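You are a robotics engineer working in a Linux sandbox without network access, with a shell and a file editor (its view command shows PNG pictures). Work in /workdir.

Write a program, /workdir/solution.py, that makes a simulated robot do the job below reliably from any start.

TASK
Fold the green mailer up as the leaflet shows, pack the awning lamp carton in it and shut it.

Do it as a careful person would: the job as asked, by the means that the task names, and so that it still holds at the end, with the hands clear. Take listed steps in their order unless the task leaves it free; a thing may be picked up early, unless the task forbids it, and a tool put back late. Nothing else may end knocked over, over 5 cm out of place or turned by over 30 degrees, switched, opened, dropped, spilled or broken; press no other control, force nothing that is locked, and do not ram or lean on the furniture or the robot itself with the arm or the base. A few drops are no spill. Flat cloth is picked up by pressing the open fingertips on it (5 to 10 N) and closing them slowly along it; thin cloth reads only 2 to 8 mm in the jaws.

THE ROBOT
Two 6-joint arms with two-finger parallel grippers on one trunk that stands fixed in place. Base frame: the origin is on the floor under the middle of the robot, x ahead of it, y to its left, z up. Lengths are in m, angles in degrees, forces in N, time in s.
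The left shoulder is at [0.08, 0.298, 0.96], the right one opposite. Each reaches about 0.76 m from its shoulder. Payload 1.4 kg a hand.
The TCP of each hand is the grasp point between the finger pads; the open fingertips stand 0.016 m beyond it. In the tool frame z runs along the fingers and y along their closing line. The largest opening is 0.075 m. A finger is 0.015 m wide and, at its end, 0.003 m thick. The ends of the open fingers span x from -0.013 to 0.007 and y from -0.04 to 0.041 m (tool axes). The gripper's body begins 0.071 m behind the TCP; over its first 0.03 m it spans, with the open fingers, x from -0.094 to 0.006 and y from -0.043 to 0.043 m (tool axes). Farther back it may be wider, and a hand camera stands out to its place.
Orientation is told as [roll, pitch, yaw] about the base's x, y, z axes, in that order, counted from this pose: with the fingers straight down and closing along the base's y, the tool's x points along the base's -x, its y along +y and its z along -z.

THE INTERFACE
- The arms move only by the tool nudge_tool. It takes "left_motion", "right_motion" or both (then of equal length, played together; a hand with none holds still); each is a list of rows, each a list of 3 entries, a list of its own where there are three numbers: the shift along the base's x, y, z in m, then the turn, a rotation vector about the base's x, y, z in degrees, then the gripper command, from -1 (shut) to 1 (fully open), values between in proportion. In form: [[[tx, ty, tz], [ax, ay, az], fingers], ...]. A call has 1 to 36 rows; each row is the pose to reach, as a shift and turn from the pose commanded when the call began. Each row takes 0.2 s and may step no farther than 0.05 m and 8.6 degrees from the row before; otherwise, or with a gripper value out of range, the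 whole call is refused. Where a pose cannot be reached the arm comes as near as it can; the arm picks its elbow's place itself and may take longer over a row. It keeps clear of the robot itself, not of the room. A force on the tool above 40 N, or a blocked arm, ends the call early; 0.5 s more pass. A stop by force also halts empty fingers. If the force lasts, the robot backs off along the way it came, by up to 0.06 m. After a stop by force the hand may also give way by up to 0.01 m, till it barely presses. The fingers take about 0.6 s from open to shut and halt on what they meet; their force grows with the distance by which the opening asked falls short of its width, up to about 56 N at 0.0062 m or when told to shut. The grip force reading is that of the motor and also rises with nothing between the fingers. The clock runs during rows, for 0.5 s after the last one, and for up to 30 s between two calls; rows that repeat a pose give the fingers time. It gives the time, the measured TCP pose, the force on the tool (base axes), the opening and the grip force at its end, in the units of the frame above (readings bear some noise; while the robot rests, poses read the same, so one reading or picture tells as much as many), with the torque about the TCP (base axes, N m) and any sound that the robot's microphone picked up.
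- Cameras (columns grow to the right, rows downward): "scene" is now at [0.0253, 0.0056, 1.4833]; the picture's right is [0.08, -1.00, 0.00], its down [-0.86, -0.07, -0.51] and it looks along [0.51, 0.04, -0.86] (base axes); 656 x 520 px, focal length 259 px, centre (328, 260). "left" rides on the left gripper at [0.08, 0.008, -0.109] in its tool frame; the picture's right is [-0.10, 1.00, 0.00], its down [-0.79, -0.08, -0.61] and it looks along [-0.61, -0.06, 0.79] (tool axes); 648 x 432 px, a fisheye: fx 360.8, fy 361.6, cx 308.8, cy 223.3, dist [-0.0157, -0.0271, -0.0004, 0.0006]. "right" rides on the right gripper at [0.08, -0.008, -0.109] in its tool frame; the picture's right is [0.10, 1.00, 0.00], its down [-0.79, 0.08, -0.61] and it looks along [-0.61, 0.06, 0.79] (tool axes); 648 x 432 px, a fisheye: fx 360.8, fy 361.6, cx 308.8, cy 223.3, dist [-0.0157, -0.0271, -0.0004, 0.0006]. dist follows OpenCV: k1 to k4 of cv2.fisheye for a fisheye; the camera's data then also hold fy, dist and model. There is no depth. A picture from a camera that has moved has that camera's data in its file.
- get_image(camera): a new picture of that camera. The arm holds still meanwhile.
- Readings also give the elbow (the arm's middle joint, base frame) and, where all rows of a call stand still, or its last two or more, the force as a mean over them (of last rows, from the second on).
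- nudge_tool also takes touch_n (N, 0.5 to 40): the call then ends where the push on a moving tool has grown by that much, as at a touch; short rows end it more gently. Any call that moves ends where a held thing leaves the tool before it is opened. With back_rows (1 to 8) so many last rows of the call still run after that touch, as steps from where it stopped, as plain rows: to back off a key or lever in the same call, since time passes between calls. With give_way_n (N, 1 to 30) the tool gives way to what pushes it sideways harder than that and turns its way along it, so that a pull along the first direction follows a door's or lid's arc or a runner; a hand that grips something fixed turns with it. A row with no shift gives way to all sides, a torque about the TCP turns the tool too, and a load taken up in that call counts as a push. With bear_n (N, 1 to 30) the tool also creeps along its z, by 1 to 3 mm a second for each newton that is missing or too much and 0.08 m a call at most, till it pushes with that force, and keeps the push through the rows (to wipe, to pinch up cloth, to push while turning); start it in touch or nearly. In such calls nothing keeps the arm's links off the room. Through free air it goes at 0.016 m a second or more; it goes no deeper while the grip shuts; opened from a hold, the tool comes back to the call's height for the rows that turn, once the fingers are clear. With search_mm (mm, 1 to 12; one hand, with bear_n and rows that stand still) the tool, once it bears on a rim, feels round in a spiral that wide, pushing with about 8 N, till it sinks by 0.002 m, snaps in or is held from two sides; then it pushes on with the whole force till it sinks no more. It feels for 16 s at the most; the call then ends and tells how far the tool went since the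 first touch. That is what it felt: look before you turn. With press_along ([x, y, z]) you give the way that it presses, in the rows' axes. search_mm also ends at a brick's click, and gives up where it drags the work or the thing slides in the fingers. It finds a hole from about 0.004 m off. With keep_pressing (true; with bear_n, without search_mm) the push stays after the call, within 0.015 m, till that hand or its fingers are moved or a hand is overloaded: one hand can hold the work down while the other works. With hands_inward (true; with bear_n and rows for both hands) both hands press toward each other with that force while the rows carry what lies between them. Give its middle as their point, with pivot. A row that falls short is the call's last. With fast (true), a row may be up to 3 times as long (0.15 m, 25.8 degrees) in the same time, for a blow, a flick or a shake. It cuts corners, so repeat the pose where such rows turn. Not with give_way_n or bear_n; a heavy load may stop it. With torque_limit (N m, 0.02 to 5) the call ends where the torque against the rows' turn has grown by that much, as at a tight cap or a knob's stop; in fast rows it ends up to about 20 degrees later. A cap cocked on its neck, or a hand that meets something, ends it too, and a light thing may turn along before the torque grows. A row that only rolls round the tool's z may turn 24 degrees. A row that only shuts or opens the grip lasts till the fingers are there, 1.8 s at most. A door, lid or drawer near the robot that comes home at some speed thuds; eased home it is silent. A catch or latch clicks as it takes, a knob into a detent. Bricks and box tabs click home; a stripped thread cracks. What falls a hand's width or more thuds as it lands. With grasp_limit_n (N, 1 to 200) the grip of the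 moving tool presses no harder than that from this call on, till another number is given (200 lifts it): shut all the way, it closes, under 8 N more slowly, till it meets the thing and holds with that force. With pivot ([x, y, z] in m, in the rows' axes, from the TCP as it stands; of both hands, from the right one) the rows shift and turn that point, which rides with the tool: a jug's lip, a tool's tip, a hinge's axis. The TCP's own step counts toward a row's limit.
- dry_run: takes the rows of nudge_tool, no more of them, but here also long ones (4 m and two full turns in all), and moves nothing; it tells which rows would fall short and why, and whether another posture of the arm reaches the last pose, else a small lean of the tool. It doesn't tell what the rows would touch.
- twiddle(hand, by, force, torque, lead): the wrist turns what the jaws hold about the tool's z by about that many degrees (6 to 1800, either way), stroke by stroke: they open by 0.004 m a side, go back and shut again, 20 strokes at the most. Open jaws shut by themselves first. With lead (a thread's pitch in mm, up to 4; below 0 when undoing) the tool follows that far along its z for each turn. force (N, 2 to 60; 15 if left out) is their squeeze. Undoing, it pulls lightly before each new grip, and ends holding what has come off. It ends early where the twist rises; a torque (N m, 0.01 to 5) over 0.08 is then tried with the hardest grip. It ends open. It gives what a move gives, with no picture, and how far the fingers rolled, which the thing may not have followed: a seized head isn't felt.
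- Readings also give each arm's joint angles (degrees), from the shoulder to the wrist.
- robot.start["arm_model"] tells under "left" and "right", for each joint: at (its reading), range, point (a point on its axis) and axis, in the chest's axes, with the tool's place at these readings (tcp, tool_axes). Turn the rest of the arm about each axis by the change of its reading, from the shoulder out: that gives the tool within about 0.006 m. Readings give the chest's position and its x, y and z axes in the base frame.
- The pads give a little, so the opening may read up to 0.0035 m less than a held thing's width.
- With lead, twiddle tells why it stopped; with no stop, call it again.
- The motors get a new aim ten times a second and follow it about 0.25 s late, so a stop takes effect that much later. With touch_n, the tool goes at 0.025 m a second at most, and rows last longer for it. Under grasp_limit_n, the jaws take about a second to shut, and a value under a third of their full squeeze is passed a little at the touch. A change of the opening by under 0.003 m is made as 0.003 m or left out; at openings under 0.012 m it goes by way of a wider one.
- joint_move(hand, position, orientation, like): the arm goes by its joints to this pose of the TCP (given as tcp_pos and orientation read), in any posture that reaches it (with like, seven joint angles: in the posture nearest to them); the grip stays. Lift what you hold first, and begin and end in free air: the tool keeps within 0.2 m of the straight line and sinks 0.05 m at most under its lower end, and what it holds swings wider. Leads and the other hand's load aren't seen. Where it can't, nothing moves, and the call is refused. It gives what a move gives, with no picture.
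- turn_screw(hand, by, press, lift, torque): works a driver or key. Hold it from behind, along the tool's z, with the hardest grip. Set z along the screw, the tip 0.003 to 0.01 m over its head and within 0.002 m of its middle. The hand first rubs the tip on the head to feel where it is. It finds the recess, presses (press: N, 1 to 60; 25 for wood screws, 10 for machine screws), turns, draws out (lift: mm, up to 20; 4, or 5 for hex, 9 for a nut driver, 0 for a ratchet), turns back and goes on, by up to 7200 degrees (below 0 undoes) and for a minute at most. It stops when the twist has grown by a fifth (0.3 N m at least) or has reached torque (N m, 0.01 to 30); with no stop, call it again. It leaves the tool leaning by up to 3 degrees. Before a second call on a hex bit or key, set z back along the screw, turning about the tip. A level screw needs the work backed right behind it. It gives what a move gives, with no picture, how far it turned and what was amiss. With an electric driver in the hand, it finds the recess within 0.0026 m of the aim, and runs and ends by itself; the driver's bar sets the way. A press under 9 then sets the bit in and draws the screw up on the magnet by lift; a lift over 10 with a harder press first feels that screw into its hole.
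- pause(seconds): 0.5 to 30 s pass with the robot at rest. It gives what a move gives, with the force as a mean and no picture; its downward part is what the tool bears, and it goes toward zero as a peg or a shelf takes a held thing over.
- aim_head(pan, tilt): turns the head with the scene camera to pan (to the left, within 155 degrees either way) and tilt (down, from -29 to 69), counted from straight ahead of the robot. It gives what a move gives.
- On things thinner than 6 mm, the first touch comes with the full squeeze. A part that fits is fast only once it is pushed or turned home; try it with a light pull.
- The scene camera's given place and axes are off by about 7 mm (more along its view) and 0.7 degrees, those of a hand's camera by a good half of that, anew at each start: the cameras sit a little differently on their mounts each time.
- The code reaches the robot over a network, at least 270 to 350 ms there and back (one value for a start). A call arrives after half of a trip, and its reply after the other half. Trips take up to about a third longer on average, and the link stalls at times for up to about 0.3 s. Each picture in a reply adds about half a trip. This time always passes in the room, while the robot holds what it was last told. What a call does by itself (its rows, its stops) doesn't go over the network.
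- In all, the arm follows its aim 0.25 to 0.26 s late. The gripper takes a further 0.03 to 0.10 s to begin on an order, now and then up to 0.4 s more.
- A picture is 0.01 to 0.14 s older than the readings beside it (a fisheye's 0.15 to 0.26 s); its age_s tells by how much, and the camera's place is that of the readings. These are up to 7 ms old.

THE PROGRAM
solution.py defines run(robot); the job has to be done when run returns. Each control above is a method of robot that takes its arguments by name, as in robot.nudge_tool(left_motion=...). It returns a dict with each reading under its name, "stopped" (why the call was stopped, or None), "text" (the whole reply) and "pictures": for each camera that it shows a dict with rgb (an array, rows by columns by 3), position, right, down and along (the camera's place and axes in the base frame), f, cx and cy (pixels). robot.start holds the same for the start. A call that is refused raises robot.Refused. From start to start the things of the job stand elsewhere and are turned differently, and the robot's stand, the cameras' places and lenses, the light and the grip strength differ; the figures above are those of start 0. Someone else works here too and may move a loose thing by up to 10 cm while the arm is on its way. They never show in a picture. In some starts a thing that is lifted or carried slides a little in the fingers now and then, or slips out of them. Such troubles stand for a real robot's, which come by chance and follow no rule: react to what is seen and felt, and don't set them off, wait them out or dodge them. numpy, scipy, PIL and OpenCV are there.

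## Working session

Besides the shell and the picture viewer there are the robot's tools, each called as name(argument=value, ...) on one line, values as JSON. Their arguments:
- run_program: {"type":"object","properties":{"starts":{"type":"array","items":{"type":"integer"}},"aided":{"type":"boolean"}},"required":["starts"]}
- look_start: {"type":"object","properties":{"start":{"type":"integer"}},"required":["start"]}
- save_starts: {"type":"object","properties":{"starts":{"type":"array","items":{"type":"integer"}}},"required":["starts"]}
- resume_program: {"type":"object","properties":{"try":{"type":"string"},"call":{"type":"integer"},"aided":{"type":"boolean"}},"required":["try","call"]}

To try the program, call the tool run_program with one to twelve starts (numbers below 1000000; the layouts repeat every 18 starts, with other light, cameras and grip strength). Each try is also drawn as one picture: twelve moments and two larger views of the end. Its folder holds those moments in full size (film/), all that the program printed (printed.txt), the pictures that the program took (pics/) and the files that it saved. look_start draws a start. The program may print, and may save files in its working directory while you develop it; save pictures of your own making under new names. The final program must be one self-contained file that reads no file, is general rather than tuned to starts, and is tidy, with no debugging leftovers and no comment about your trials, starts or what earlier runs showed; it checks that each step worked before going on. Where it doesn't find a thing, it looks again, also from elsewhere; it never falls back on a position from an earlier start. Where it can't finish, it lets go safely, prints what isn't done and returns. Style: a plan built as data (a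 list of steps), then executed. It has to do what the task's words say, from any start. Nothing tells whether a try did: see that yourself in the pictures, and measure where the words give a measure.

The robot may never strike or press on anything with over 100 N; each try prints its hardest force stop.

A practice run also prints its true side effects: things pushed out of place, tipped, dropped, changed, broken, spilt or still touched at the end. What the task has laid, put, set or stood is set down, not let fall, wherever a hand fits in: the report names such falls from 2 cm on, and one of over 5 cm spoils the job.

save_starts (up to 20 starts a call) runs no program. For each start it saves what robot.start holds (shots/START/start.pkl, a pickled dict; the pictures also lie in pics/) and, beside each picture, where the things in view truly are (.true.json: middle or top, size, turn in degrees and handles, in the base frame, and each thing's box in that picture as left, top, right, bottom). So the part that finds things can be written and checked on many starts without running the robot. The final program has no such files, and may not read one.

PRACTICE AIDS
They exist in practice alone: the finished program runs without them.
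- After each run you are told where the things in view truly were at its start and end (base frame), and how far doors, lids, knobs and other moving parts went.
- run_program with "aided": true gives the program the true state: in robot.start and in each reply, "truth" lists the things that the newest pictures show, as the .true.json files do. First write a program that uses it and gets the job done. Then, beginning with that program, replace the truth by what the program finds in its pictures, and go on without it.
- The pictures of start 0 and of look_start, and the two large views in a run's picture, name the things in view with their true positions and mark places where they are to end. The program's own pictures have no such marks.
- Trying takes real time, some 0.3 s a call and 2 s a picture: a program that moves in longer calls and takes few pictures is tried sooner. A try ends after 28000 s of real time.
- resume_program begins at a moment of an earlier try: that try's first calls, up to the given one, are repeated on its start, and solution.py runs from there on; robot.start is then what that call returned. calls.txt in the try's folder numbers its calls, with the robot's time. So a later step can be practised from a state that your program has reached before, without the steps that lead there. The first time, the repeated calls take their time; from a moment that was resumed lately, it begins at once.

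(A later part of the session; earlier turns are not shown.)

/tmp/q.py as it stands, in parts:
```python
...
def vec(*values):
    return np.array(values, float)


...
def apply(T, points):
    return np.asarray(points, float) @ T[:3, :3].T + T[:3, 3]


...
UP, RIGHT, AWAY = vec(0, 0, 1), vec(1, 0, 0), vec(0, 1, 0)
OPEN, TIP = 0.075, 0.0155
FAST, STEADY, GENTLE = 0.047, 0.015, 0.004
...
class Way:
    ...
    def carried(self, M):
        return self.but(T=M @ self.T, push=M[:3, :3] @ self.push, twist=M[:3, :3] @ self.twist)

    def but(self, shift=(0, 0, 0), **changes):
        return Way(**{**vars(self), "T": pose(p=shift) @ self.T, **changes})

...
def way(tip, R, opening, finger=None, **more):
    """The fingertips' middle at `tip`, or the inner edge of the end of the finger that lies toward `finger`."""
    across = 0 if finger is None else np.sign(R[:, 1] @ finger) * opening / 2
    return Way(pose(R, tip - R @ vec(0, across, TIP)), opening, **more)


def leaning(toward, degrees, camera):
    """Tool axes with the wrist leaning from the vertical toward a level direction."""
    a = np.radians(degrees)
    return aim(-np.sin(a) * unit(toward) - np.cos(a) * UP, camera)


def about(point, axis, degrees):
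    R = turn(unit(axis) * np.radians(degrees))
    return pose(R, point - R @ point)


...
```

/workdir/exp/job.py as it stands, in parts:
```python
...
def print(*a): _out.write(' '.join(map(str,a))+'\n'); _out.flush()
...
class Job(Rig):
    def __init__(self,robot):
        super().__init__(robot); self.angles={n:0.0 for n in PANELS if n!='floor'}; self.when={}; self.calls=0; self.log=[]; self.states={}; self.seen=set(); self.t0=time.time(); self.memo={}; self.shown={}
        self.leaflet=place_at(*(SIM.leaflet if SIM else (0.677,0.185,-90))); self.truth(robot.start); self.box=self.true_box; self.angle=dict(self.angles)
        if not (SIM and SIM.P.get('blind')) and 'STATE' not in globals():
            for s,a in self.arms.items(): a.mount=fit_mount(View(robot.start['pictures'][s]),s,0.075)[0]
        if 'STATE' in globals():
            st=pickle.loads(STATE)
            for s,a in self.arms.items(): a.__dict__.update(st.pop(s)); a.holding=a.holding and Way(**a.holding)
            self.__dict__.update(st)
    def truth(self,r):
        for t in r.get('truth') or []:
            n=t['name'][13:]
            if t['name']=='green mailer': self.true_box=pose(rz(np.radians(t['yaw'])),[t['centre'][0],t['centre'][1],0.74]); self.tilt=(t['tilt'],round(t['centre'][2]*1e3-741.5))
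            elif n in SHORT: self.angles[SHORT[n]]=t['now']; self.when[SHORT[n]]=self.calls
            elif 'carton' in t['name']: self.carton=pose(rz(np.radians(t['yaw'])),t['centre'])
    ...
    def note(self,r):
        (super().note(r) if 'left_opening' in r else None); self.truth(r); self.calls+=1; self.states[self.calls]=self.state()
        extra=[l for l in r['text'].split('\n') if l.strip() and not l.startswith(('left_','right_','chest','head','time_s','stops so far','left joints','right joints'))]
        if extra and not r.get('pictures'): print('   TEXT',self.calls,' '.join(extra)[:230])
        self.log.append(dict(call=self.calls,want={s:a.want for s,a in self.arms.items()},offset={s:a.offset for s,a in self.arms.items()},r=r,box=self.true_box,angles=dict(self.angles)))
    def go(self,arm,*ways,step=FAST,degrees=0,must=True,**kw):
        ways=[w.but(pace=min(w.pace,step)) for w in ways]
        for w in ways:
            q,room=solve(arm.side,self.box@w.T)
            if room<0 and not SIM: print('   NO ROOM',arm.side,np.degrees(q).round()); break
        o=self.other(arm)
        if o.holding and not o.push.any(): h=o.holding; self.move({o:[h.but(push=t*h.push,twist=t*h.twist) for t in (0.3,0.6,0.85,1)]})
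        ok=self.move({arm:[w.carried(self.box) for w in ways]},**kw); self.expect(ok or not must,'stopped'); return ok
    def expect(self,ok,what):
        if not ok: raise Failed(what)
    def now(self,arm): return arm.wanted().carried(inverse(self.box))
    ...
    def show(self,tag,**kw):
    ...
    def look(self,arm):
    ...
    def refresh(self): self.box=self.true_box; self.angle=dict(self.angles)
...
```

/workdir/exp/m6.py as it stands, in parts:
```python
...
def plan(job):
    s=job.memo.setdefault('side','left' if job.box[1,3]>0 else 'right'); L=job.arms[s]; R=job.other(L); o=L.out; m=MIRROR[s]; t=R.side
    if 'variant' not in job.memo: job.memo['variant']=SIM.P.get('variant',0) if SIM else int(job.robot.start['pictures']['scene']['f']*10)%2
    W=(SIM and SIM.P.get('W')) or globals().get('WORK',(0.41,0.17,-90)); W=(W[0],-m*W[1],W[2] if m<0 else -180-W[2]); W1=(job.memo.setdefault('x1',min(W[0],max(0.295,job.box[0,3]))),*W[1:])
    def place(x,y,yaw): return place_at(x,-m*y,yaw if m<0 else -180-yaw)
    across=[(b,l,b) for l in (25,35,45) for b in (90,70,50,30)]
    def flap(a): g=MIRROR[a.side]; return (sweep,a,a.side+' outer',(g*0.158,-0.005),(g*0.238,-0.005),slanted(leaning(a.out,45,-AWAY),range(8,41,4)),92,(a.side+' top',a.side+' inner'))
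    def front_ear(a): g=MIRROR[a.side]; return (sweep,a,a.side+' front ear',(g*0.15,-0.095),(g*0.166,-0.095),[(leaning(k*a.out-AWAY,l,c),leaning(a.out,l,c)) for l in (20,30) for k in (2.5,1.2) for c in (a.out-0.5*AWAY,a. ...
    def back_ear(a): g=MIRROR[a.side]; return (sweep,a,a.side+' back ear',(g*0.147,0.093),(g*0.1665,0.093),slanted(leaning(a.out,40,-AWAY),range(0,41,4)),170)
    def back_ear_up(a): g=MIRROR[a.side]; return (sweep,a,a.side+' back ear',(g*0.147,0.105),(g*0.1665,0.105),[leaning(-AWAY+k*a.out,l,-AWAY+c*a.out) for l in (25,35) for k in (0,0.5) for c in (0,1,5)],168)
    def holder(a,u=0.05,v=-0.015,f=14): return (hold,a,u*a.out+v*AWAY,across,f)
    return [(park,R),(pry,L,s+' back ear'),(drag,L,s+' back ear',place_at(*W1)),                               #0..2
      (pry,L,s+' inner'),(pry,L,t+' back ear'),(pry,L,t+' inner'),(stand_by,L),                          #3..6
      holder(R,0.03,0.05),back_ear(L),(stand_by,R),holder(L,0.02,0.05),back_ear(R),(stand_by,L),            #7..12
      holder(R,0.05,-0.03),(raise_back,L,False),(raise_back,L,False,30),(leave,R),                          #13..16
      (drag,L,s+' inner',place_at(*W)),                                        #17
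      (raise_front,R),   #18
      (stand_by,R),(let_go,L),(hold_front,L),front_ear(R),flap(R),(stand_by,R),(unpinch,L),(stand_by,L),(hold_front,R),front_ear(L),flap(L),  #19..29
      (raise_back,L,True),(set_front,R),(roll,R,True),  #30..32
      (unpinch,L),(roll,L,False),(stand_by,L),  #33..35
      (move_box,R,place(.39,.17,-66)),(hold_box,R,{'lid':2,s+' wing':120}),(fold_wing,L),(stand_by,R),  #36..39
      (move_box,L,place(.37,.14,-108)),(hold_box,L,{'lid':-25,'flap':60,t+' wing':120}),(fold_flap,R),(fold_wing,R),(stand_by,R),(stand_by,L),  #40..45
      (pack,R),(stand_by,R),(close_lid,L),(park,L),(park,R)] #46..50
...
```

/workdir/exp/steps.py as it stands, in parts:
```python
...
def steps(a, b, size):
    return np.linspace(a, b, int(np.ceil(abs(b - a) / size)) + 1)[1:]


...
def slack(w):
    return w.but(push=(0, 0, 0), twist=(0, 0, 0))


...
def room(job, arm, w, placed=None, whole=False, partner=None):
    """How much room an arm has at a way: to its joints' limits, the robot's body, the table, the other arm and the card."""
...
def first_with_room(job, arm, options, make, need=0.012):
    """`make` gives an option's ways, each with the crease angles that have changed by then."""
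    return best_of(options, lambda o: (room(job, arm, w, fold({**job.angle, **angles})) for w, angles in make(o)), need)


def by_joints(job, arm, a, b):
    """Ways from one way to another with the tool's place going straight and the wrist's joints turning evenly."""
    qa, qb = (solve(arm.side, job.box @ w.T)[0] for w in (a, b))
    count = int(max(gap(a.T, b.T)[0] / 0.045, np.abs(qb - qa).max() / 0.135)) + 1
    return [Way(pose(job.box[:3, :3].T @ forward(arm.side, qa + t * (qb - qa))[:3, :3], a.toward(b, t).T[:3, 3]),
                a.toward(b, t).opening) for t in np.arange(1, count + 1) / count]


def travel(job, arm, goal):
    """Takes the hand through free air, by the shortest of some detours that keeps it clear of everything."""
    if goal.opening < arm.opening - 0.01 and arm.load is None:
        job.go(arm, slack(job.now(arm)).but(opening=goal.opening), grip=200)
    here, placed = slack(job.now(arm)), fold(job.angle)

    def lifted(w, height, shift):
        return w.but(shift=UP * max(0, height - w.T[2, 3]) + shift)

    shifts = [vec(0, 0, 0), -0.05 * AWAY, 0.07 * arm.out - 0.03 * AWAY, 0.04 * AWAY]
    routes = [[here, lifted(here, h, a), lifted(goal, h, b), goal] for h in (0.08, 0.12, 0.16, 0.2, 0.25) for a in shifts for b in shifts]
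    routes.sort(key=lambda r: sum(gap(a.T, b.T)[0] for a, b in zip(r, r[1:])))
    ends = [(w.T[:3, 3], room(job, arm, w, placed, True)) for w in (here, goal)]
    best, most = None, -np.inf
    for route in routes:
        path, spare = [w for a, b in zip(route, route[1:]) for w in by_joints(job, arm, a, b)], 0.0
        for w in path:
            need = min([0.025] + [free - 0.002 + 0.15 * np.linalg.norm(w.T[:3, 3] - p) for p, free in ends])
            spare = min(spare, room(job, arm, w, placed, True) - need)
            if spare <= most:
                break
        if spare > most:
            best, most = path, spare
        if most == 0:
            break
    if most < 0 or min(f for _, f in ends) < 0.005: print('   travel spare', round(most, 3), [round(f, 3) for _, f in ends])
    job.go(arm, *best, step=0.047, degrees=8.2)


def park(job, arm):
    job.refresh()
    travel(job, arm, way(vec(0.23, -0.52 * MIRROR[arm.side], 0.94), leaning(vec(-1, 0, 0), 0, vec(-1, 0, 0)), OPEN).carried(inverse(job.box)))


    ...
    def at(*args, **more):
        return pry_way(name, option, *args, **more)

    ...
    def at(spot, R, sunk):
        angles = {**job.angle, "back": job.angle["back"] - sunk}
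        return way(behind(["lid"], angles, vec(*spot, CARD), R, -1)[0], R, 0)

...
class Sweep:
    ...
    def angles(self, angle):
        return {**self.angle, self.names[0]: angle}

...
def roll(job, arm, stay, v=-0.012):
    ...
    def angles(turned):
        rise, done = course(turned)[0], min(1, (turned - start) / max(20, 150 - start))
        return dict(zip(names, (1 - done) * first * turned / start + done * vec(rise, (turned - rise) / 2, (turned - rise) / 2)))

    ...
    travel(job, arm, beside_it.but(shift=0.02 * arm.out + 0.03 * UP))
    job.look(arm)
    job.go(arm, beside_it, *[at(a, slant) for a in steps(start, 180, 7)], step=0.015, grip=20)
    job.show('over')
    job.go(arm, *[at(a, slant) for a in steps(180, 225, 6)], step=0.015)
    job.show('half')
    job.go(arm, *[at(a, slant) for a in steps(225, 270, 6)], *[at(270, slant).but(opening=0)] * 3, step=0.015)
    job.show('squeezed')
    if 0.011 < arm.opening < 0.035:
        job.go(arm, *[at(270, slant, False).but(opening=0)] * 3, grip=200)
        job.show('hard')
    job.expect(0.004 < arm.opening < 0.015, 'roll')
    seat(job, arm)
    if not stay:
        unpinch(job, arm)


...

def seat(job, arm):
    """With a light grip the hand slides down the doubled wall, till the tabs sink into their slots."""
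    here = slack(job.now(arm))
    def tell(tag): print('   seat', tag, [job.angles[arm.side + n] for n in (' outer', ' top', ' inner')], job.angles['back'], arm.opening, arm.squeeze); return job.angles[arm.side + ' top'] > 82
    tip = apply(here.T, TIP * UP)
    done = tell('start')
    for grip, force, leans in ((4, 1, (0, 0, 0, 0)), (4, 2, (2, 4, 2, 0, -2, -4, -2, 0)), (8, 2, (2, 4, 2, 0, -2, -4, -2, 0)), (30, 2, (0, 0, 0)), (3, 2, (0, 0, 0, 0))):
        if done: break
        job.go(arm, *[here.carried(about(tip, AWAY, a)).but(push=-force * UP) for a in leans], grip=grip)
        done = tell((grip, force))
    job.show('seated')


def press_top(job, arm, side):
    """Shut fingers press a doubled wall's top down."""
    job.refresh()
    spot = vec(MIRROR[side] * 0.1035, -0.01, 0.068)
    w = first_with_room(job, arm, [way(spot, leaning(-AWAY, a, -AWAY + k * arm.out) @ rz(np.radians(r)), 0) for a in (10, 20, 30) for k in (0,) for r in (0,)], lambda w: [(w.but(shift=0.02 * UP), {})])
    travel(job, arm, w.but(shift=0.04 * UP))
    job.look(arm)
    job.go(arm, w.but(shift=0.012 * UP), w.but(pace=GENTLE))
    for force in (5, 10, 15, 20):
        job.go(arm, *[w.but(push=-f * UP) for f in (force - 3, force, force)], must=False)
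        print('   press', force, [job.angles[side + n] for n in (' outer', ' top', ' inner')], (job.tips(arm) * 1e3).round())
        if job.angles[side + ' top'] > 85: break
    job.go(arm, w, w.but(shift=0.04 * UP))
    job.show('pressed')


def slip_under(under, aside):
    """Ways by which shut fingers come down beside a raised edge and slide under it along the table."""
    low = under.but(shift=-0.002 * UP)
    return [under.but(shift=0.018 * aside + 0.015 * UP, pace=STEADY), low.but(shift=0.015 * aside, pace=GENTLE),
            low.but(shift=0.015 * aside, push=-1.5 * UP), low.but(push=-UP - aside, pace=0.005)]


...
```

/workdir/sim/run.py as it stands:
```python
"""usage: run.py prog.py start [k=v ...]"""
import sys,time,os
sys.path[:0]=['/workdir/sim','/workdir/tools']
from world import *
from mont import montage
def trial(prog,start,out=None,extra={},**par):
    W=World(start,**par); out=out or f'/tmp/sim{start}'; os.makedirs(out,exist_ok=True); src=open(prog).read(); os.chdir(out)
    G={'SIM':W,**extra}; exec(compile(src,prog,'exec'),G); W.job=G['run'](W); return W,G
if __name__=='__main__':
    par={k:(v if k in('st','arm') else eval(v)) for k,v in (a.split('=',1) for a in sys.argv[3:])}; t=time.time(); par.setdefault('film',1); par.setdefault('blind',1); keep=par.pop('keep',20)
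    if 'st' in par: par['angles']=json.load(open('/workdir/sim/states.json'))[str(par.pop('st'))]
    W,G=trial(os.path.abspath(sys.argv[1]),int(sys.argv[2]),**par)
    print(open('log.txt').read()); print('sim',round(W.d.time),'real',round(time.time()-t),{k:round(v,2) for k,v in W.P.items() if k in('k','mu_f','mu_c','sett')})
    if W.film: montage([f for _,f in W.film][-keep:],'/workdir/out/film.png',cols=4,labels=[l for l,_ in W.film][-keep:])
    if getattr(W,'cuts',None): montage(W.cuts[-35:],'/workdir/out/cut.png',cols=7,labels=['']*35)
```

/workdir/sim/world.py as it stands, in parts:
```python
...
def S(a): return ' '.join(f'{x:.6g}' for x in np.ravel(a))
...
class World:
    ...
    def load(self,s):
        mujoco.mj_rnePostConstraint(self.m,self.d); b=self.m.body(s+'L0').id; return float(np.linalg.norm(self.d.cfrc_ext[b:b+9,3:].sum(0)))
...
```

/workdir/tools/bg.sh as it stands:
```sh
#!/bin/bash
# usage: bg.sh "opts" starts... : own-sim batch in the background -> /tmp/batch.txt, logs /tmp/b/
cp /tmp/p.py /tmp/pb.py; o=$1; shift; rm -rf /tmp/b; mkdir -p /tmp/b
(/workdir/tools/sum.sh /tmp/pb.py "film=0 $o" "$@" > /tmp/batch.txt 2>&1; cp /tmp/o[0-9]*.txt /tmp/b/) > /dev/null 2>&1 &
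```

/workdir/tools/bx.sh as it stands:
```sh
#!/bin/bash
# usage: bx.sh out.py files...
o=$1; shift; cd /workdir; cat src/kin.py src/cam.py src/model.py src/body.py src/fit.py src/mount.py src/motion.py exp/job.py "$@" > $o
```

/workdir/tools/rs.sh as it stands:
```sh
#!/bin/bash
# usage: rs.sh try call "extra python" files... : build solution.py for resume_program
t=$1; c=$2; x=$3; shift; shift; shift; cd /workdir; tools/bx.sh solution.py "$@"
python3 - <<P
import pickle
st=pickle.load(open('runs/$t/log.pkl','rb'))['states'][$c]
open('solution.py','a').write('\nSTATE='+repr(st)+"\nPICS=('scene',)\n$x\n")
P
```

```bash
cd /workdir; python3 - <<'E'
s=open('exp/steps.py').read()
old=s[s.index("def seat(job, arm):"):s.index("def slip_under(")]
new='''def seat(job, arm):
    """With a light grip the hand rocks the doubled wall, till both tabs click into their slots."""
    here = slack(job.now(arm))
    tip, wanted = apply(here.T, TIP * UP), job.memo.setdefault("clicks " + arm.side, job.clicks + 2)
    for k in range(6):
        if job.clicks >= wanted:
            break
        if k in (2, 4):
            job.go(arm, here, here, here, grip=200)
        job.go(arm, *[here.carried(about(tip, AWAY, a * (1 + k / 5))).but(push=-2 * UP) for a in (0, 0, 0, 2, 4, 2, 0, -2, -4, -2, 0)], grip=4 + k % 2 * 3)
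        print('   seat', k, [float(job.angles[arm.side + n]) for n in (' outer', ' top', ' inner')], arm.opening, arm.squeeze)
    job.go(arm, here, here, grip=200)
    job.show('seated')
    job.expect(job.clicks >= wanted, 'seat')


def press_top(job, arm):
    """Shut fingers press a doubled wall's top down."""
    job.refresh()
    w = first_with_room(job, arm, [way(0.1035 * arm.out + vec(0, -0.01, 0.068), leaning(-AWAY, a, -AWAY), 0) for a in (10, 20, 30)],
                        lambda w: [(w.but(shift=0.02 * UP), {})])
    travel(job, arm, w.but(shift=0.035 * UP))
    job.look(arm)
    job.go(arm, w.but(shift=0.012 * UP), w.but(pace=GENTLE), *[w.but(push=-f * UP) for f in (2, 5, 8, 11, 14, 17, 17, 17)], must=False)
    job.show('pressed')
    job.go(arm, w, w.but(shift=0.04 * UP))


'''
s=s.replace(old,new)
s=s.replace("""    job.refresh()
    names = outer, top, inner = [""","""    job.refresh()
    job.memo["clicks " + arm.side] = job.clicks + 2
    names = outer, top, inner = [""").replace('job.memo.setdefault("clicks " + arm.side, job.clicks + 2)','job.memo["clicks " + arm.side]')
open('exp/steps.py','w').write(s)
s=open('exp/job.py').read()
s=s.replace("self.calls=0;","self.calls=0; self.clicks=0;").replace("self.truth(r); self.calls+=1;","self.truth(r); self.calls+=1; self.clicks+=r['text'].count('click');")
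open('exp/job.py','w').write(s)
s=open('exp/m6.py').read()
s=s.replace("""(raise_back,L,True),(set_front,R),(roll,R,True),  #30..32
      (unpinch,L),(roll,L,False),(stand_by,L),  #33..35
      (move_box,R,place(.39,.17,-66)),(hold_box,R,{'lid':2,s+' wing':120}),(fold_wing,L),(stand_by,R),  #36..39""","""(raise_back,L,True),(set_front,R),(ease_back,L),(roll,R,True),  #30..33
      (unpinch,L),(roll,L,False),(press_top,L),(stand_by,L),  #34..37
      (move_box,R,place(.39,.17,-66)),(press_top,R),(hold_box,R,{'lid':2,s+' wing':120}),(fold_wing,L),(stand_by,R),  #38..42""").replace("#40..45","#43..48").replace("#46..50","#49..53")
open('exp/m6.py','w').write(s)
E
grep -n "click" sim/*.py | cut -c1-220
```

```text
sim/world.py:24:        P=self.P=dict(k=rng.uniform(.8,1.3),mu_f=rng.uniform(.48,.62),mu_c=rng.uniform(.42,.5),neg=-175,limit=175,sett=rng.uniform(.58,.6),offs=1.0,imp=10,noslip=3,click=12,mass=0.48); P.update(par)
sim/world.py:87:            if not self.latched[s] and abs(a[0]-90)<self.P['click'] and abs(a.sum()-270)<self.P['click']*.7: self.latched[s]=True; m.jnt_stiffness[self.jid[ii]]=8; self.sound.append('click'); self.note(s+
```

```bash
cd /workdir; sed -i "87s/self.sound.append('click')/self.sound.append('click, click')/" sim/world.py; tools/bx.sh /tmp/p.py exp/steps.py exp/end.py exp/m6.py; tools/bg.sh "err=0.001 st=f place=[.41,.17,-90] range=[18,99]" 7 25 43 61 79 97; tools/rs.sh 035_start25 237 "RANGE=(32,99)" exp/steps.py exp/end.py exp/m6.py; python3 -c "import ast;ast.parse(open('solution.py').read())"; sleep 100; cat /tmp/batch.txt; sed -n '/== 32/,$p' /tmp/o7.txt | cut -c1-160 | head -50
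```

```text
(no output)
```

```bash
cd /workdir; sleep 30; cat /tmp/batch.txt; sed -n '/== 32/,$p' /tmp/o7.txt | cut -c1-160 | head -70; cat tools/sum.sh
```

```text
== 32 ease_back left 
   eased 4.3 88.2
== 33 roll right 
[84] over 220s @404,185,-83 l[-111,32,24]w2 r[85,-12,67]w58 front=85 lid=0 LFE=87 LBE=81 LT=30 LI=21 RFE=90 RO=90 RT=45 RI=34
[85] half 222s @405,185,-83 l[-111,33,24]w2 r[92,-14,43]w43 LO=14 LW=-3 RO=86 RT=71 RI=58
   TEXT 86 click, click
[86] squeezed 226s @405,184,-83 l[-111,32,24]w2 r[105,-14,28]w9 RO=90 RT=90 RI=90
[87] seated 227s @405,184,-83 l[-111,32,24]w2 r[105,-14,28]w8 RBE=90
== 34 unpinch left 
[88] let go 229s @406,186,-83 l[-115,-3,93]w30 r[105,-14,28]w8 back=84 lid=-6 LBE=85 LO=17
== 35 roll left 
   travel spare -0.002 [np.float64(0.027), np.float64(0.027)]
[91] over 238s @408,186,-83 l[-85,-11,61]w58 r[105,-14,28]w8 LFE=90 LBE=90 LO=90 LT=49 LI=37
[92] half 241s @411,185,-83 l[-90,-16,35]w43 r[105,-14,28]w8 LO=86 LT=73 LI=62
   TEXT 93 click, click
[93] squeezed 244s @412,185,-83 tilt(1, 1) l[-105,-21,16]w9 r[105,-14,29]w8 LO=90 LT=90 LI=91
[94] seated 245s @414,185,-82 tilt(2, 2) l[-106,-21,16]w8 r[105,-14,29]w8 RW=-3
[95] let go 248s @415,185,-83 tilt(1, 2) l[-104,-40,91]w30 r[105,-14,29]w8 
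== 36 press_top left 
[99] pressed 254s @418,184,-86 l[-102,-6,67]w0 r[105,-13,28]w9 lid=-2
== 37 stand_by left 
== 38 move_box right 
[103] dragged 261s @386,171,-66 l[-240,77,155]w75 r[105,-13,28]w9 lid=5
[104] let go 263s @385,171,-65 l[-239,82,155]w75 r[104,-33,104]w30 
== 39 press_top right 
[108] pressed 270s @385,171,-65 l[-239,82,155]w75 r[104,-11,68]w0 
== 40 hold_box right 
   option 9 of 54 0.016
[114] holds 280s @385,171,-65 l[-239,82,155]w75 r[14,-17,6]w0 lid=1
== 41 fold_wing left 
   option 9 of 30 0.013
   wing (40, -1, 15)
[117] turned 292s @385,171,-65 l[-88,65,145]w50 r[14,-17,6]w0 lid=5 LW=102
[118] squeezed 296s @386,171,-65 l[-69,79,143]w4 r[15,-17,6]w0 lid=1 LW=177
[120] left 309s @387,171,-65 l[-127,69,141]w75 r[15,-17,6]w0 LW=103
== 42 stand_by right 
== 43 move_box left 
   option 1 of 16 0.032
   front hold (0.05, 32, 1)
[127] pinched 326s @388,172,-65 l[-49,-70,40]w2 r[239,-43,148]w75 
[128] holds 328s @388,169,-65 tilt(1, 1) l[-49,-67,42]w2 r[237,-38,148]w75 front=89
[130] dragged 331s @379,142,-106 tilt(2, 3) l[-49,-68,42]w2 r[179,124,147]w75 
[131] dragged 332s @369,141,-108 tilt(2, 5) l[-48,-68,42]w2 r[169,141,147]w75 
[132] let go 334s @364,141,-109 l[-80,-63,113]w30 r[165,148,147]w75 
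== 44 hold_box left 
   option 28 of 54 0.015
[138] holds 345s @363,141,-109 l[-16,-9,6]w0 r[166,150,147]w75 
== 45 fold_flap right 
   option 14 of 18 0.03
   flap (-30, 55, -1)
[143] pinched 353s @356,145,-109 l[-16,-9,5]w0 r[64,98,229]w0 flap=-3
[144] folded 358s @353,147,-109 l[-16,-10,5]w0 r[67,134,219]w0 lid=-22 flap=77
[146] let go 363s @352,150,-107 l[-15,-10,5]w0 r[123,84,256]w30 lid=-5 flap=47
== 46 fold_wing right 
   option 10 of 30 0.01
   wing (80, 1, 8)
[149] turned 371s @352,151,-107 l[-15,-10,5]w0 r[88,74,143]w49 lid=-9 flap=39 RW=100
[150] squeezed 375s @357,156,-106 l[-12,-10,5]w0 r[79,87,132]w4 lid=-6 RW=176
[152] left 388s @355,161,-107 l[-8,-9,5]w0 r[138,79,139]w75 flap=42 RW=103
== 47 stand_by right 
== 48 stand_by left 
== 49 pack right 
   packing 0.015
[159] taken 404s @354,161,-107 l[-244,-36,153]w75 r[271,238,11]w52 
   travel spare -0.014 [np.float64(0.055), np.float64(0.019)]
[163] set 417s @274,244,-132 l[-198,-19,153]w75 r[15,48,70]w52 back=91 lid=86
[164] left 419s @266,250,-132 l[-199,-11,153]w75 r[16,65,89]w62 back=84 lid=69
   carton [-2. 64. 88.]
== 50 stand_by right 
   travel spare 0.0 [np.float64(-0.003), np.float64(0.013)]
#!/bin/bash
# usage: sum.sh prog "opts" starts... : one line per start
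p=$1; o=$2; shift; shift; rm -f /tmp/o[0-9]*.txt; echo "$@" | tr ' ' '\n' | xargs -P2 -I{} sh -c "python3 /workdir/sim/run.py $p {} $o > /tmp/o{}.txt 2>&1"
for s in "$@"; do f=/tmp/o$s.txt; if grep -q "FAILED\|Traceback" $f; then echo "$s FAIL $(grep '^==' $f | tail -1) | $(grep 'TEXT' $f | grep -v click | tail -1 | cut -c12-100) | $(grep 'FAILED\|Error' $f | tail -1 | cut -c1-110)"; else echo "$s ok clicks=$(grep -c click $f) $(grep '^END' $f | cut -c1-170) $(grep '^sim' $f | cut -c1-9)"; fi; done
```

```bash
cd /workdir; pkill -f sim/run.py; pkill xargs; python3 - <<'E'
s=open('exp/steps.py').read()
s=s.replace("""    ends = [(w.T[:3, 3], room(job, arm, w, placed, True)) for w in (here, goal)]
""","""    direct = by_joints(job, arm, here, goal)
    for offset in sorted(np.random.default_rng(0).normal(0, 0.09, (120, 3)), key=np.linalg.norm):
        between = lifted(direct[len(direct) // 2], 0.1, vec(*offset[:2], abs(offset[2])))
        routes.append([here, lifted(here, 0.08, 0), between, lifted(goal, 0.08, 0), goal])
    ends = [(w.T[:3, 3], room(job, arm, w, placed, True)) for w in (here, goal)]
""")
s=s.replace("        if most == 0:\n            break\n    if most < 0 or","        if most > -0.001:\n            break\n    if most < -0.001 or")
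open('exp/steps.py','w').write(s)
E
python3 -c "
import json;S=json.load(open('sim/states.json'));print(S['c']);print(S['bf'])"; tools/bx.sh /tmp/p.py exp/steps.py exp/end.py exp/m6.py; time tools/sum.sh /tmp/p.py "film=0 err=0.001 st=c place=[.355,.161,-107] range=[49,99]" 7 25; sed -n '/== 49/,$p' /tmp/o7.txt | cut -c1-160 | head -70
```

```text
{'back': 90, 'front': 90, 'left back ear': 90, 'left front ear': 90, 'left outer': 90, 'left top': 90, 'left inner': 90, 'right back ear': 90, 'right front ear': 90, 'right outer': 90, 'right top': 90, 'right inner': 90, 'lid': -8, 'flap': 56, 'left wing': 102, 'right wing': 102}
{'back': 90, 'front': 90, 'left back ear': 90, 'left front ear': 90, 'left outer': 90, 'left top': 90, 'left inner': 90, 'right back ear': 90, 'right front ear': 90, 'right outer': 90, 'right top': 90, 'right inner': 90, 'lid': -10, 'flap': 59, 'left wing': 100}
7 ok clicks=0 END {'front': 85, 'back': 84, 'lid': 98, 'flap': 81, 'LW': 101, 'RW': 101} sim 110 r
25 ok clicks=0 END {'front': 85, 'back': 84, 'lid': 98, 'flap': 81, 'LW': 101, 'RW': 101} sim 110 r
== 49 pack right 
   packing 0.008
[8] taken 15s @355,161,-107 r[352,253,11]w52 front=90 back=83 lid=-3 flap=55 LFE=90 LBE=90 LO=90 LT=90 LI=90 LW=102 RFE=90 RBE=90 RO=90 RT=90 RI=90 RW=102
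[12] set 25s @354,161,-107 r[10,-9,14]w52 
[13] left 27s @354,161,-107 r[8,-9,74]w62 
   carton [ 3. -9. 19.]
== 50 stand_by right 
== 51 close_lid left 
   option 1 of 96 0.022
   close (-0.02, 14, 18) (120, 55, 0.005)
[18] lowered 44s @354,161,-107 l[20,-28,148]w45 r[242,-40,148]w75 lid=52 flap=66
[22] backs 53s @354,161,-106 l[20,-27,148]w45 r[24,81,52]w0 flap=69
[23] turned 57s @354,161,-107 l[20,-27,112]w41 r[24,78,52]w0 lid=64 flap=105
[24] entered 61s @355,162,-108 l[20,-34,81]w46 r[24,78,51]w0 lid=81
[26] shut 67s @349,165,-109 l[21,-56,58]w60 r[21,81,52]w0 front=85 lid=98 flap=80
[29] left 100s @349,164,-109 l[23,-53,121]w60 r[22,111,113]w0 
== 52 park left 
== 53 park right 
END {'front': 85, 'back': 84, 'lid': 98, 'flap': 81, 'LW': 101, 'RW': 101}

sim 110 real 18 {'k': 1.11, 'mu_f': 0.61, 'mu_c': 0.48, 'sett': 0.58}
real	0m22.476s
user	0m40.791s
sys	0m0.159s
```

```bash
cd /workdir; tools/bg.sh "err=0.001 st=f place=[.41,.17,-90] range=[18,99]" 7 25 43 61 79 97 115 133 151 169 187 205; tools/rs.sh 035_start25 237 "RANGE=(32,99)" exp/steps.py exp/end.py exp/m6.py
```

```text
(no output)
```

resume_program(try="035_start25", call=237, aided=true)

```text
start 25: the program ran to its end; ended at 519 s after 15 calls; force stops 0; side effects: spare mailer left back ear is still touched; spare mailer right side is still touched; spare mailer right inner is still touched; picture: runs/040_start25/film.png
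truly, at the start (base frame, m): green mailer middle [0.347, 0.2, 0.741], turned -88.0 degrees; awning lamp carton middle [0.774, -0.127, 0.756], turned -43.0 degrees; green mailer inside top [0.351, 0.2, 0.743], turned -88.0 degrees; green mailer front wall middle [0.249, 0.196, 0.741], turned to 0.0 degrees (shut 90.0, open 0.0); green mailer left outer wall middle [0.341, 0.34, 0.741], turned to 0.0 degrees (shut 90.0, open 0.0); green mailer left front ear middle [0.245, 0.33, 0.741], turned to -0.0 degrees (shut 90.0, open 0.0); green mailer back wall middle [0.445, 0.204, 0.741], turned to -0.0 degrees (shut 90.0, open 0.0); green mailer left wall top middle [0.34, 0.375, 0.741], turned to 0.0 degrees (shut 90.0, open 0.0); green mailer left back ear middle [0.438, 0.339, 0.741], turned to 0.0 degrees (shut 90.0, open 0.0); green mailer left inner wall middle [0.338, 0.409, 0.741], turned to 0.0 degrees (shut 90.0, open 0.0); green mailer right outer wall middle [0.353, 0.06, 0.741], turned to 0.0 degrees (shut 90.0, open 0.0); green mailer right front ear middle [0.256, 0.061, 0.741], turned to -0.0 degrees (shut 90.0, open 0.0); green mailer right back ear middle [0.449, 0.069, 0.741], turned to 0.0 degrees (shut 90.0, open 0.0); green mailer right wall top middle [0.355, 0.025, 0.741], turned to 0.0 degrees (shut 90.0, open 0.0); green mailer lid middle [0.541, 0.208, 0.741], turned to -0.0 degrees (shut 90.0, open 0.0); green mailer left lid wing middle [0.538, 0.329, 0.741], turned to 0.0 degrees (shut 90.0, open 0.0)
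truly, at the end (base frame, m): green mailer middle [0.439, 0.178, 0.741], turned -86.0 degrees; awning lamp carton middle [0.774, -0.127, 0.756], turned -43.0 degrees; green mailer inside top [0.443, 0.178, 0.743], turned -86.0 degrees; green mailer right inner wall middle [0.445, 0.081, 0.776], turned to 100.0 degrees (shut 90.0, open 0.0); green mailer right outer wall middle [0.446, 0.07, 0.773], turned to 90.4 degrees (shut 90.0, open 0.0); green mailer left back ear middle [0.47, 0.284, 0.773], turned to 91.8 degrees (shut 90.0, open 0.0); green mailer right wall top middle [0.446, 0.073, 0.806], turned to 72.0 degrees (shut 90.0, open 0.0); green mailer right front ear middle [0.409, 0.071, 0.772], turned to 90.4 degrees (shut 90.0, open 0.0); green mailer left outer wall middle [0.431, 0.307, 0.765], turned to 47.2 degrees (shut 90.0, open 0.0); green mailer left wall top middle [0.429, 0.331, 0.79], turned to 1.4 degrees (shut 90.0, open 0.0); green mailer left front ear middle [0.395, 0.279, 0.772], turned to 91.7 degrees (shut 90.0, open 0.0); green mailer left inner wall middle [0.428, 0.346, 0.821], turned to 15.8 degrees (shut 90.0, open 0.0); green mailer left lid wing middle [0.502, 0.303, 0.871], turned to 0.1 degrees (shut 90.0, open 0.0); green mailer back wall middle [0.506, 0.182, 0.773], turned to 88.3 degrees (shut 90.0, open 0.0); green mailer front wall middle [0.372, 0.173, 0.773], turned to 89.0 degrees (shut 90.0, open 0.0); green mailer right lid wing middle [0.518, 0.062, 0.871], turned to 0.3 degrees (shut 90.0, open 0.0)
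truly, parts that move: green mailer front wall turns from 90 (shut) to 0 (open) degrees: 0 at the start, 0 to 89.1 on the way, 89 at the end; green mailer left outer wall turns from 90 (shut) to 0 (open) degrees: 0 at the start, 0 to 47.5 on the way, 47.2 at the end; green mailer left front ear turns from 90 (shut) to 0 (open) degrees: -0 at the start, -0 to 91.8 on the way, 91.7 at the end; green mailer back wall turns from 90 (shut) to 0 (open) degrees: -0 at the start, -0 to 92 on the way, 88.3 at the end; green mailer left wall top turns from 90 (shut) to 0 (open) degrees: 0 at the start, 0 to 1.4 on the way, 1.4 at the end; green mailer left back ear turns from 90 (shut) to 0 (open) degrees: 0 at the start, 0 to 91.8 on the way, 91.8 at the end; green mailer left inner wall turns from 90 (shut) to 0 (open) degrees: 0 at the start, 0 to 15.8 on the way, 15.8 at the end; green mailer right outer wall turns from 90 (shut) to 0 (open) degrees: 0 at the start, 0 to 90.5 on the way, 90.4 at the end
```

```bash
cd /workdir; grep -v "look\|option" runs/040_start25/log.txt | sed 's/np.float64//g' | cut -c1-260; cat /tmp/batch.txt
```

```text
== 32 ease_back left 
   eased 3.5 88.6
== 33 roll right 
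[245] over 508s @439,177,-86 l[-107,35,33]w2 r[78,-6,78]w58 front=89 back=88 LFE=92 LBE=92 LO=47 LI=16 RFE=93 RBE=93 RO=90 RT=40 RI=33
[247] half 511s @439,177,-86 l[-107,35,33]w2 r[82,-6,46]w42 RT=94
[249] squeezed 516s @439,177,-86 l[-107,35,33]w2 r[94,-4,33]w21 RFE=90 RI=69
[251] hard 518s @439,178,-86 l[-106,35,33]w2 r[96,-5,34]w15 RT=74 RI=96
[252] FAILED roll 518s @439,178,-86 l[-106,35,33]w2 r[96,-5,34]w15 RI=98
real 173
```

```bash
cd /workdir; python3 - <<'E'
s=open('exp/steps.py').read()
s=s.replace("""    if 0.011 < arm.opening < 0.035:
        job.go(arm, *[at(270, slant, False).but(opening=0)] * 3, grip=200)
        job.show('hard')
""","""    home = at(270, slant, False).but(opening=0)
    for k in range(4):
        if 0.0105 < arm.opening < 0.035:
            job.go(arm, *[home.carried(about(apply(home.T, TIP * UP), AWAY, k * a)) for a in (0, 1, 2, 0, -2, -1, 0, 0)], grip=200)
            job.show('hard')
""")
open('exp/steps.py','w').write(s)
E
tools/rs.sh 035_start25 237 "RANGE=(32,99)" exp/steps.py exp/end.py exp/m6.py
```

```text
(no output)
```

resume_program(try="035_start25", call=237, aided=true)

```text
start 25: the program ran to its end; ended at 843 s after 189 calls; force stops 0; side effects: spare mailer back is still touched; spare mailer lid is still touched; spare mailer flap is still touched; picture: runs/041_start25/film.png
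truly, at the start (base frame, m): green mailer middle [0.347, 0.2, 0.741], turned -88.0 degrees; awning lamp carton middle [0.774, -0.127, 0.756], turned -43.0 degrees; green mailer inside top [0.351, 0.2, 0.743], turned -88.0 degrees; green mailer front wall middle [0.249, 0.196, 0.741], turned to 0.0 degrees (shut 90.0, open 0.0); green mailer left outer wall middle [0.341, 0.34, 0.741], turned to 0.0 degrees (shut 90.0, open 0.0); green mailer left front ear middle [0.245, 0.33, 0.741], turned to -0.0 degrees (shut 90.0, open 0.0); green mailer back wall middle [0.445, 0.204, 0.741], turned to -0.0 degrees (shut 90.0, open 0.0); green mailer left wall top middle [0.34, 0.375, 0.741], turned to 0.0 degrees (shut 90.0, open 0.0); green mailer left back ear middle [0.438, 0.339, 0.741], turned to 0.0 degrees (shut 90.0, open 0.0); green mailer left inner wall middle [0.338, 0.409, 0.741], turned to 0.0 degrees (shut 90.0, open 0.0); green mailer right outer wall middle [0.353, 0.06, 0.741], turned to 0.0 degrees (shut 90.0, open 0.0); green mailer right front ear middle [0.256, 0.061, 0.741], turned to -0.0 degrees (shut 90.0, open 0.0); green mailer right back ear middle [0.449, 0.069, 0.741], turned to 0.0 degrees (shut 90.0, open 0.0); green mailer right wall top middle [0.355, 0.025, 0.741], turned to 0.0 degrees (shut 90.0, open 0.0); green mailer lid middle [0.541, 0.208, 0.741], turned to -0.0 degrees (shut 90.0, open 0.0); green mailer left lid wing middle [0.538, 0.329, 0.741], turned to 0.0 degrees (shut 90.0, open 0.0)
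truly, at the end (base frame, m): green mailer middle [0.37, 0.141, 0.741], turned -108.0 degrees; green mailer tuck flap middle [0.32, 0.157, 0.838], turned to 106.8 degrees (shut 90.0, open 0.0); green mailer back wall middle [0.434, 0.12, 0.773], turned to 90.2 degrees (shut 90.0, open 0.0); green mailer lid middle [0.379, 0.138, 0.835], turned to 61.5 degrees (shut 90.0, open 0.0); green mailer right back ear middle [0.373, 0.029, 0.772], turned to 89.6 degrees (shut 90.0, open 0.0); green mailer front wall middle [0.307, 0.161, 0.773], turned to 90.0 degrees (shut 90.0, open 0.0); green mailer right lid wing middle [0.339, 0.054, 0.816], turned to 103.0 degrees (shut 90.0, open 0.0); green mailer right wall top middle [0.338, 0.04, 0.805], turned to 86.0 degrees (shut 90.0, open 0.0); green mailer right outer wall middle [0.337, 0.037, 0.773], turned to 89.6 degrees (shut 90.0, open 0.0); green mailer left lid wing middle [0.395, 0.229, 0.816], turned to 102.9 degrees (shut 90.0, open 0.0); green mailer left wall top middle [0.403, 0.241, 0.804], turned to 93.4 degrees (shut 90.0, open 0.0); green mailer left front ear middle [0.368, 0.252, 0.772], turned to 89.6 degrees (shut 90.0, open 0.0); green mailer left inner wall middle [0.401, 0.237, 0.773], turned to 85.9 degrees (shut 90.0, open 0.0); green mailer left outer wall middle [0.404, 0.244, 0.773], turned to 89.6 degrees (shut 90.0, open 0.0); drill bit middle [0.465, -0.16, 0.743], turned -7.0 degrees; mailer leaflet middle [0.768, 0.187, 0.873], turned -92.0 degrees
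truly, parts that move: green mailer front wall turns from 90 (shut) to 0 (open) degrees: 0 at the start, 0 to 90 on the way, 90 at the end; green mailer left outer wall turns from 90 (shut) to 0 (open) degrees: 0 at the start, 0 to 90.4 on the way, 89.6 at the end; green mailer left front ear turns from 90 (shut) to 0 (open) degrees: -0 at the start, -0 to 91.8 on the way, 89.6 at the end; green mailer back wall turns from 90 (shut) to 0 (open) degrees: -0 at the start, -0 to 92 on the way, 90.2 at the end; green mailer left wall top turns from 90 (shut) to 0 (open) degrees: 0 at the start, 0 to 94.8 on the way, 93.4 at the end; green mailer left back ear turns from 90 (shut) to 0 (open) degrees: 0 at the start, 0 to 91.9 on the way, 89.6 at the end; green mailer left inner wall turns from 90 (shut) to 0 (open) degrees: 0 at the start, 0 to 110.3 on the way, 85.9 at the end; green mailer right outer wall turns from 90 (shut) to 0 (open) degrees: 0 at the start, 0 to 90.5 on the way, 89.6 at the end
```

```bash
cd /workdir; grep -v "look\|option" runs/041_start25/log.txt | sed 's/np.float64//g' | cut -c1-230; cat /tmp/batch.txt | cut -c1-200
```

```text
== 32 ease_back left 
   eased 3.6 88.6
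== 33 roll right 
[245] over 508s @439,177,-86 l[-107,34,33]w2 r[78,-7,77]w58 front=89 back=88 LFE=92 LBE=92 LO=47 LI=16 RFE=93 RBE=93 RO=90 RT=40 RI=33
[247] half 512s @439,177,-86 l[-107,34,33]w2 r[82,-7,46]w42 RT=95
[249] squeezed 516s @438,177,-86 l[-107,35,33]w2 r[93,-4,31]w22 RFE=90 RI=69
[251] hard 519s @438,178,-86 l[-106,35,33]w2 r[98,-5,32]w8 RT=69 RI=111
   TEXT 252 heard: click, click
   seat 0 [90.4, 79.5, 100.8] 0.0096 5.8
[254] seated 524s @438,178,-86 l[-106,35,33]w2 r[99,-3,30]w9 RT=80 RI=101
== 34 unpinch left 
[256] let go 526s @439,179,-86 l[-100,-3,104]w30 r[100,-4,30]w9 
== 35 roll left 
[262] over 539s @442,173,-86 l[-86,-11,64]w57 r[97,-5,30]w9 LO=90 LT=49 LI=36 RBE=90
[264] half 542s @442,173,-86 l[-89,-12,41]w43 r[97,-5,30]w9 LT=94
[266] squeezed 547s @442,173,-86 l[-100,-12,23]w23 r[97,-5,30]w9 LT=90 LI=73
[268] hard 550s @442,173,-86 l[-103,-12,23]w8 r[97,-5,30]w9 LT=70 LI=110
   seat 0 [90.0, 79.7, 100.6] 0.0093 4.7
   TEXT 270 heard: click, click
   seat 1 [89.9, 79.7, 100.6] 0.0093 4.9
[272] seated 558s @441,173,-85 l[-104,-11,22]w9 r[97,-5,30]w9 LT=80 LI=101
[274] let go 560s @441,173,-85 l[-101,-29,103]w29 r[97,-6,30]w9 
== 36 press_top left 
[281] pressed 569s @441,173,-85 l[-105,-13,65]w0 r[96,-6,30]w9 LT=95 LI=86
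== 37 stand_by left 
== 38 move_box right 
[286] dragged 577s @390,178,-67 tilt(1, 2) l[-219,79,147]w75 r[98,-3,32]w9 
[288] let go 579s @390,177,-67 l[-220,80,147]w75 r[96,-28,109]w29 
== 39 press_top right 
[295] pressed 588s @390,177,-67 l[-220,81,148]w75 r[102,-13,66]w0 RT=86 RI=93
== 40 hold_box right 
[304] holds 601s @389,177,-67 l[-220,82,148]w75 r[19,-22,0]w0 
== 41 fold_wing left 
   wing (50, -1, 15)
[310] turned 615s @389,178,-67 l[-87,51,142]w51 r[20,-21,1]w0 LW=104
[312] squeezed 619s @390,177,-67 l[-67,64,138]w7 r[19,-22,1]w0 LW=172
[315] left 634s @390,177,-67 l[-127,59,140]w75 r[19,-22,1]w0 LW=103
== 42 stand_by right 
== 43 move_box left 
   front hold (0.05, 32, 1)
[325] pinched 656s @389,177,-67 l[-51,-66,40]w3 r[246,-42,146]w75 
[327] holds 658s @389,177,-67 l[-52,-66,40]w3 r[245,-42,146]w75 
[330] dragged 661s @366,139,-108 tilt(1, 0) l[-55,-65,36]w3 r[170,139,146]w75 
[332] let go 664s @368,140,-107 l[-88,-59,108]w29 r[174,134,146]w75 
== 44 hold_box left 
[341] holds 677s @368,140,-107 l[-17,-14,2]w0 r[174,134,146]w75 
== 45 fold_flap right 
   flap (-30, 55, -1)
[348] pinched 688s @368,140,-107 l[-17,-14,2]w0 r[67,71,227]w2 
[350] folded 693s @369,140,-107 l[-16,-14,2]w0 r[70,102,183]w2 back=85 lid=-22 flap=115
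[353] let go 698s @369,140,-107 l[-16,-14,2]w0 r[115,64,276]w30 back=89 lid=-9 flap=55
== 46 fold_wing right 
   wing (80, 1, 8)
[359] turned 709s @369,140,-107 l[-16,-14,2]w0 r[90,66,138]w49 flap=48 RW=103
[361] squeezed 713s @369,140,-107 l[-16,-14,2]w0 r[65,75,139]w7 RW=172
[364] left 728s @369,140,-107 l[-16,-14,2]w0 r[129,70,135]w75 RW=103
== 47 stand_by right 
== 48 stand_by left 
== 49 pack right 
   packing -0.16
   aside -0.058
[374] drawn 751s @369,140,-107 l[-241,-44,153]w75 r[130,398,69]w0 
   carton [ 699. -145.  756.] -43 (75, 70)
   packing -0.095
   aside 0.018
[381] taken 762s @369,140,-107 l[-242,-43,153]w75 r[167,378,22]w59 
[388] set 775s @369,140,-107 l[-242,-42,153]w75 r[381,70,21]w52 
[390] left 777s @369,140,-107 l[-242,-42,153]w75 r[382,80,73]w62 
   carton [352.  65.  16.]
   packing 0.005
[397] taken 787s @369,140,-107 l[-242,-42,153]w75 r[370,69,9]w52 
[404] set 798s @369,140,-107 l[-242,-42,153]w75 r[23,-8,14]w52 
[406] left 801s @369,140,-107 l[-242,-42,153]w75 r[22,-6,64]w62 
   carton [ 1. -2. 19.]
== 50 stand_by right 
== 51 close_lid left 
   close (-0.02, 14, 18) (120, 55, 0.005)
[415] lowered 824s @369,140,-107 l[19,-31,153]w42 r[240,-40,150]w75 back=91 lid=44 flap=80
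[422] backs 836s @369,140,-107 l[19,-32,152]w42 r[28,72,44]w0 
[424] turned 840s @369,140,-107 tilt(3, 4) l[19,-27,120]w41 r[28,66,40]w0 lid=64 flap=115
   TEXT 425 stopped in row 1 (left hand): the held thing left the tool; the commanded pose is now the measured one
[426] FAILED stopped 842s @370,141,-108 l[19,-33,116]w41 r[28,70,39]w0 flap=107
real 1483
7 ok clicks=2 END {'front': 84, 'back': 84, 'lid': 98, 'flap': 81, 'LW': 101, 'RW': 103} sim 503 r
25 FAIL == 49 pack right  |  right hand out of reach, approached as far as the arm can: rows 13 (right: the arm would | [163] FAILED stopped 417s @191,329,-133 l[-184,98,147]w75 r[30,118,61]w52 lid=12
43 ok clicks=2 END {'front': 84, 'back': 84, 'lid': 10, 'flap': -67, 'LW': 103, 'RW': 100} sim 514 r
61 ok clicks=2 END {'front': 84, 'back': 84, 'lid': 98, 'flap': 81, 'LW': 102, 'RW': 104} sim 500 r
79 FAIL == 51 close_lid left  |  right hand out of reach, approached as far as the arm can: rows 13 (right: out of reach  | [170] FAILED stopped 447s @494,112,-95 tilt(43, 139) l[-28,-129,165]w11 r[11
97 FAIL == 51 close_lid left  |  left hand out of reach, approached as far as the arm can: rows 19 (left: out of reach [1 | [166] FAILED stopped 435s @378,154,-104 l[-143,-559,449]w12 r[236,-39,151]w7
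115 ok clicks=2 END {'front': 84, 'back': 84, 'lid': 98, 'flap': 81, 'LW': 104, 'RW': 105} sim 505 r
133 ok clicks=2 END {'front': 84, 'back': 84, 'lid': 88, 'flap': 87, 'LW': 103, 'RW': 103} sim 502 r
151 ok clicks=2 END {'front': 84, 'back': 84, 'lid': 98, 'flap': 81, 'LW': 102, 'RW': 105} sim 500 r
169 ok clicks=2 END {'front': 84, 'back': 84, 'lid': 98, 'flap': 81, 'LW': 103, 'RW': 104} sim 505 r
187 FAIL == 51 close_lid left  |  left hand out of reach, approached as far as the arm can: rows 20 (left: out of reach [- | [169] FAILED stopped 441s @378,150,-104 l[148,-358,477]w11 r[242,-39,148]w7
205 ok clicks=2 END {'front': 84, 'back': 84, 'lid': 98, 'flap': 81, 'LW': 103, 'RW': 103} sim 504 r
```

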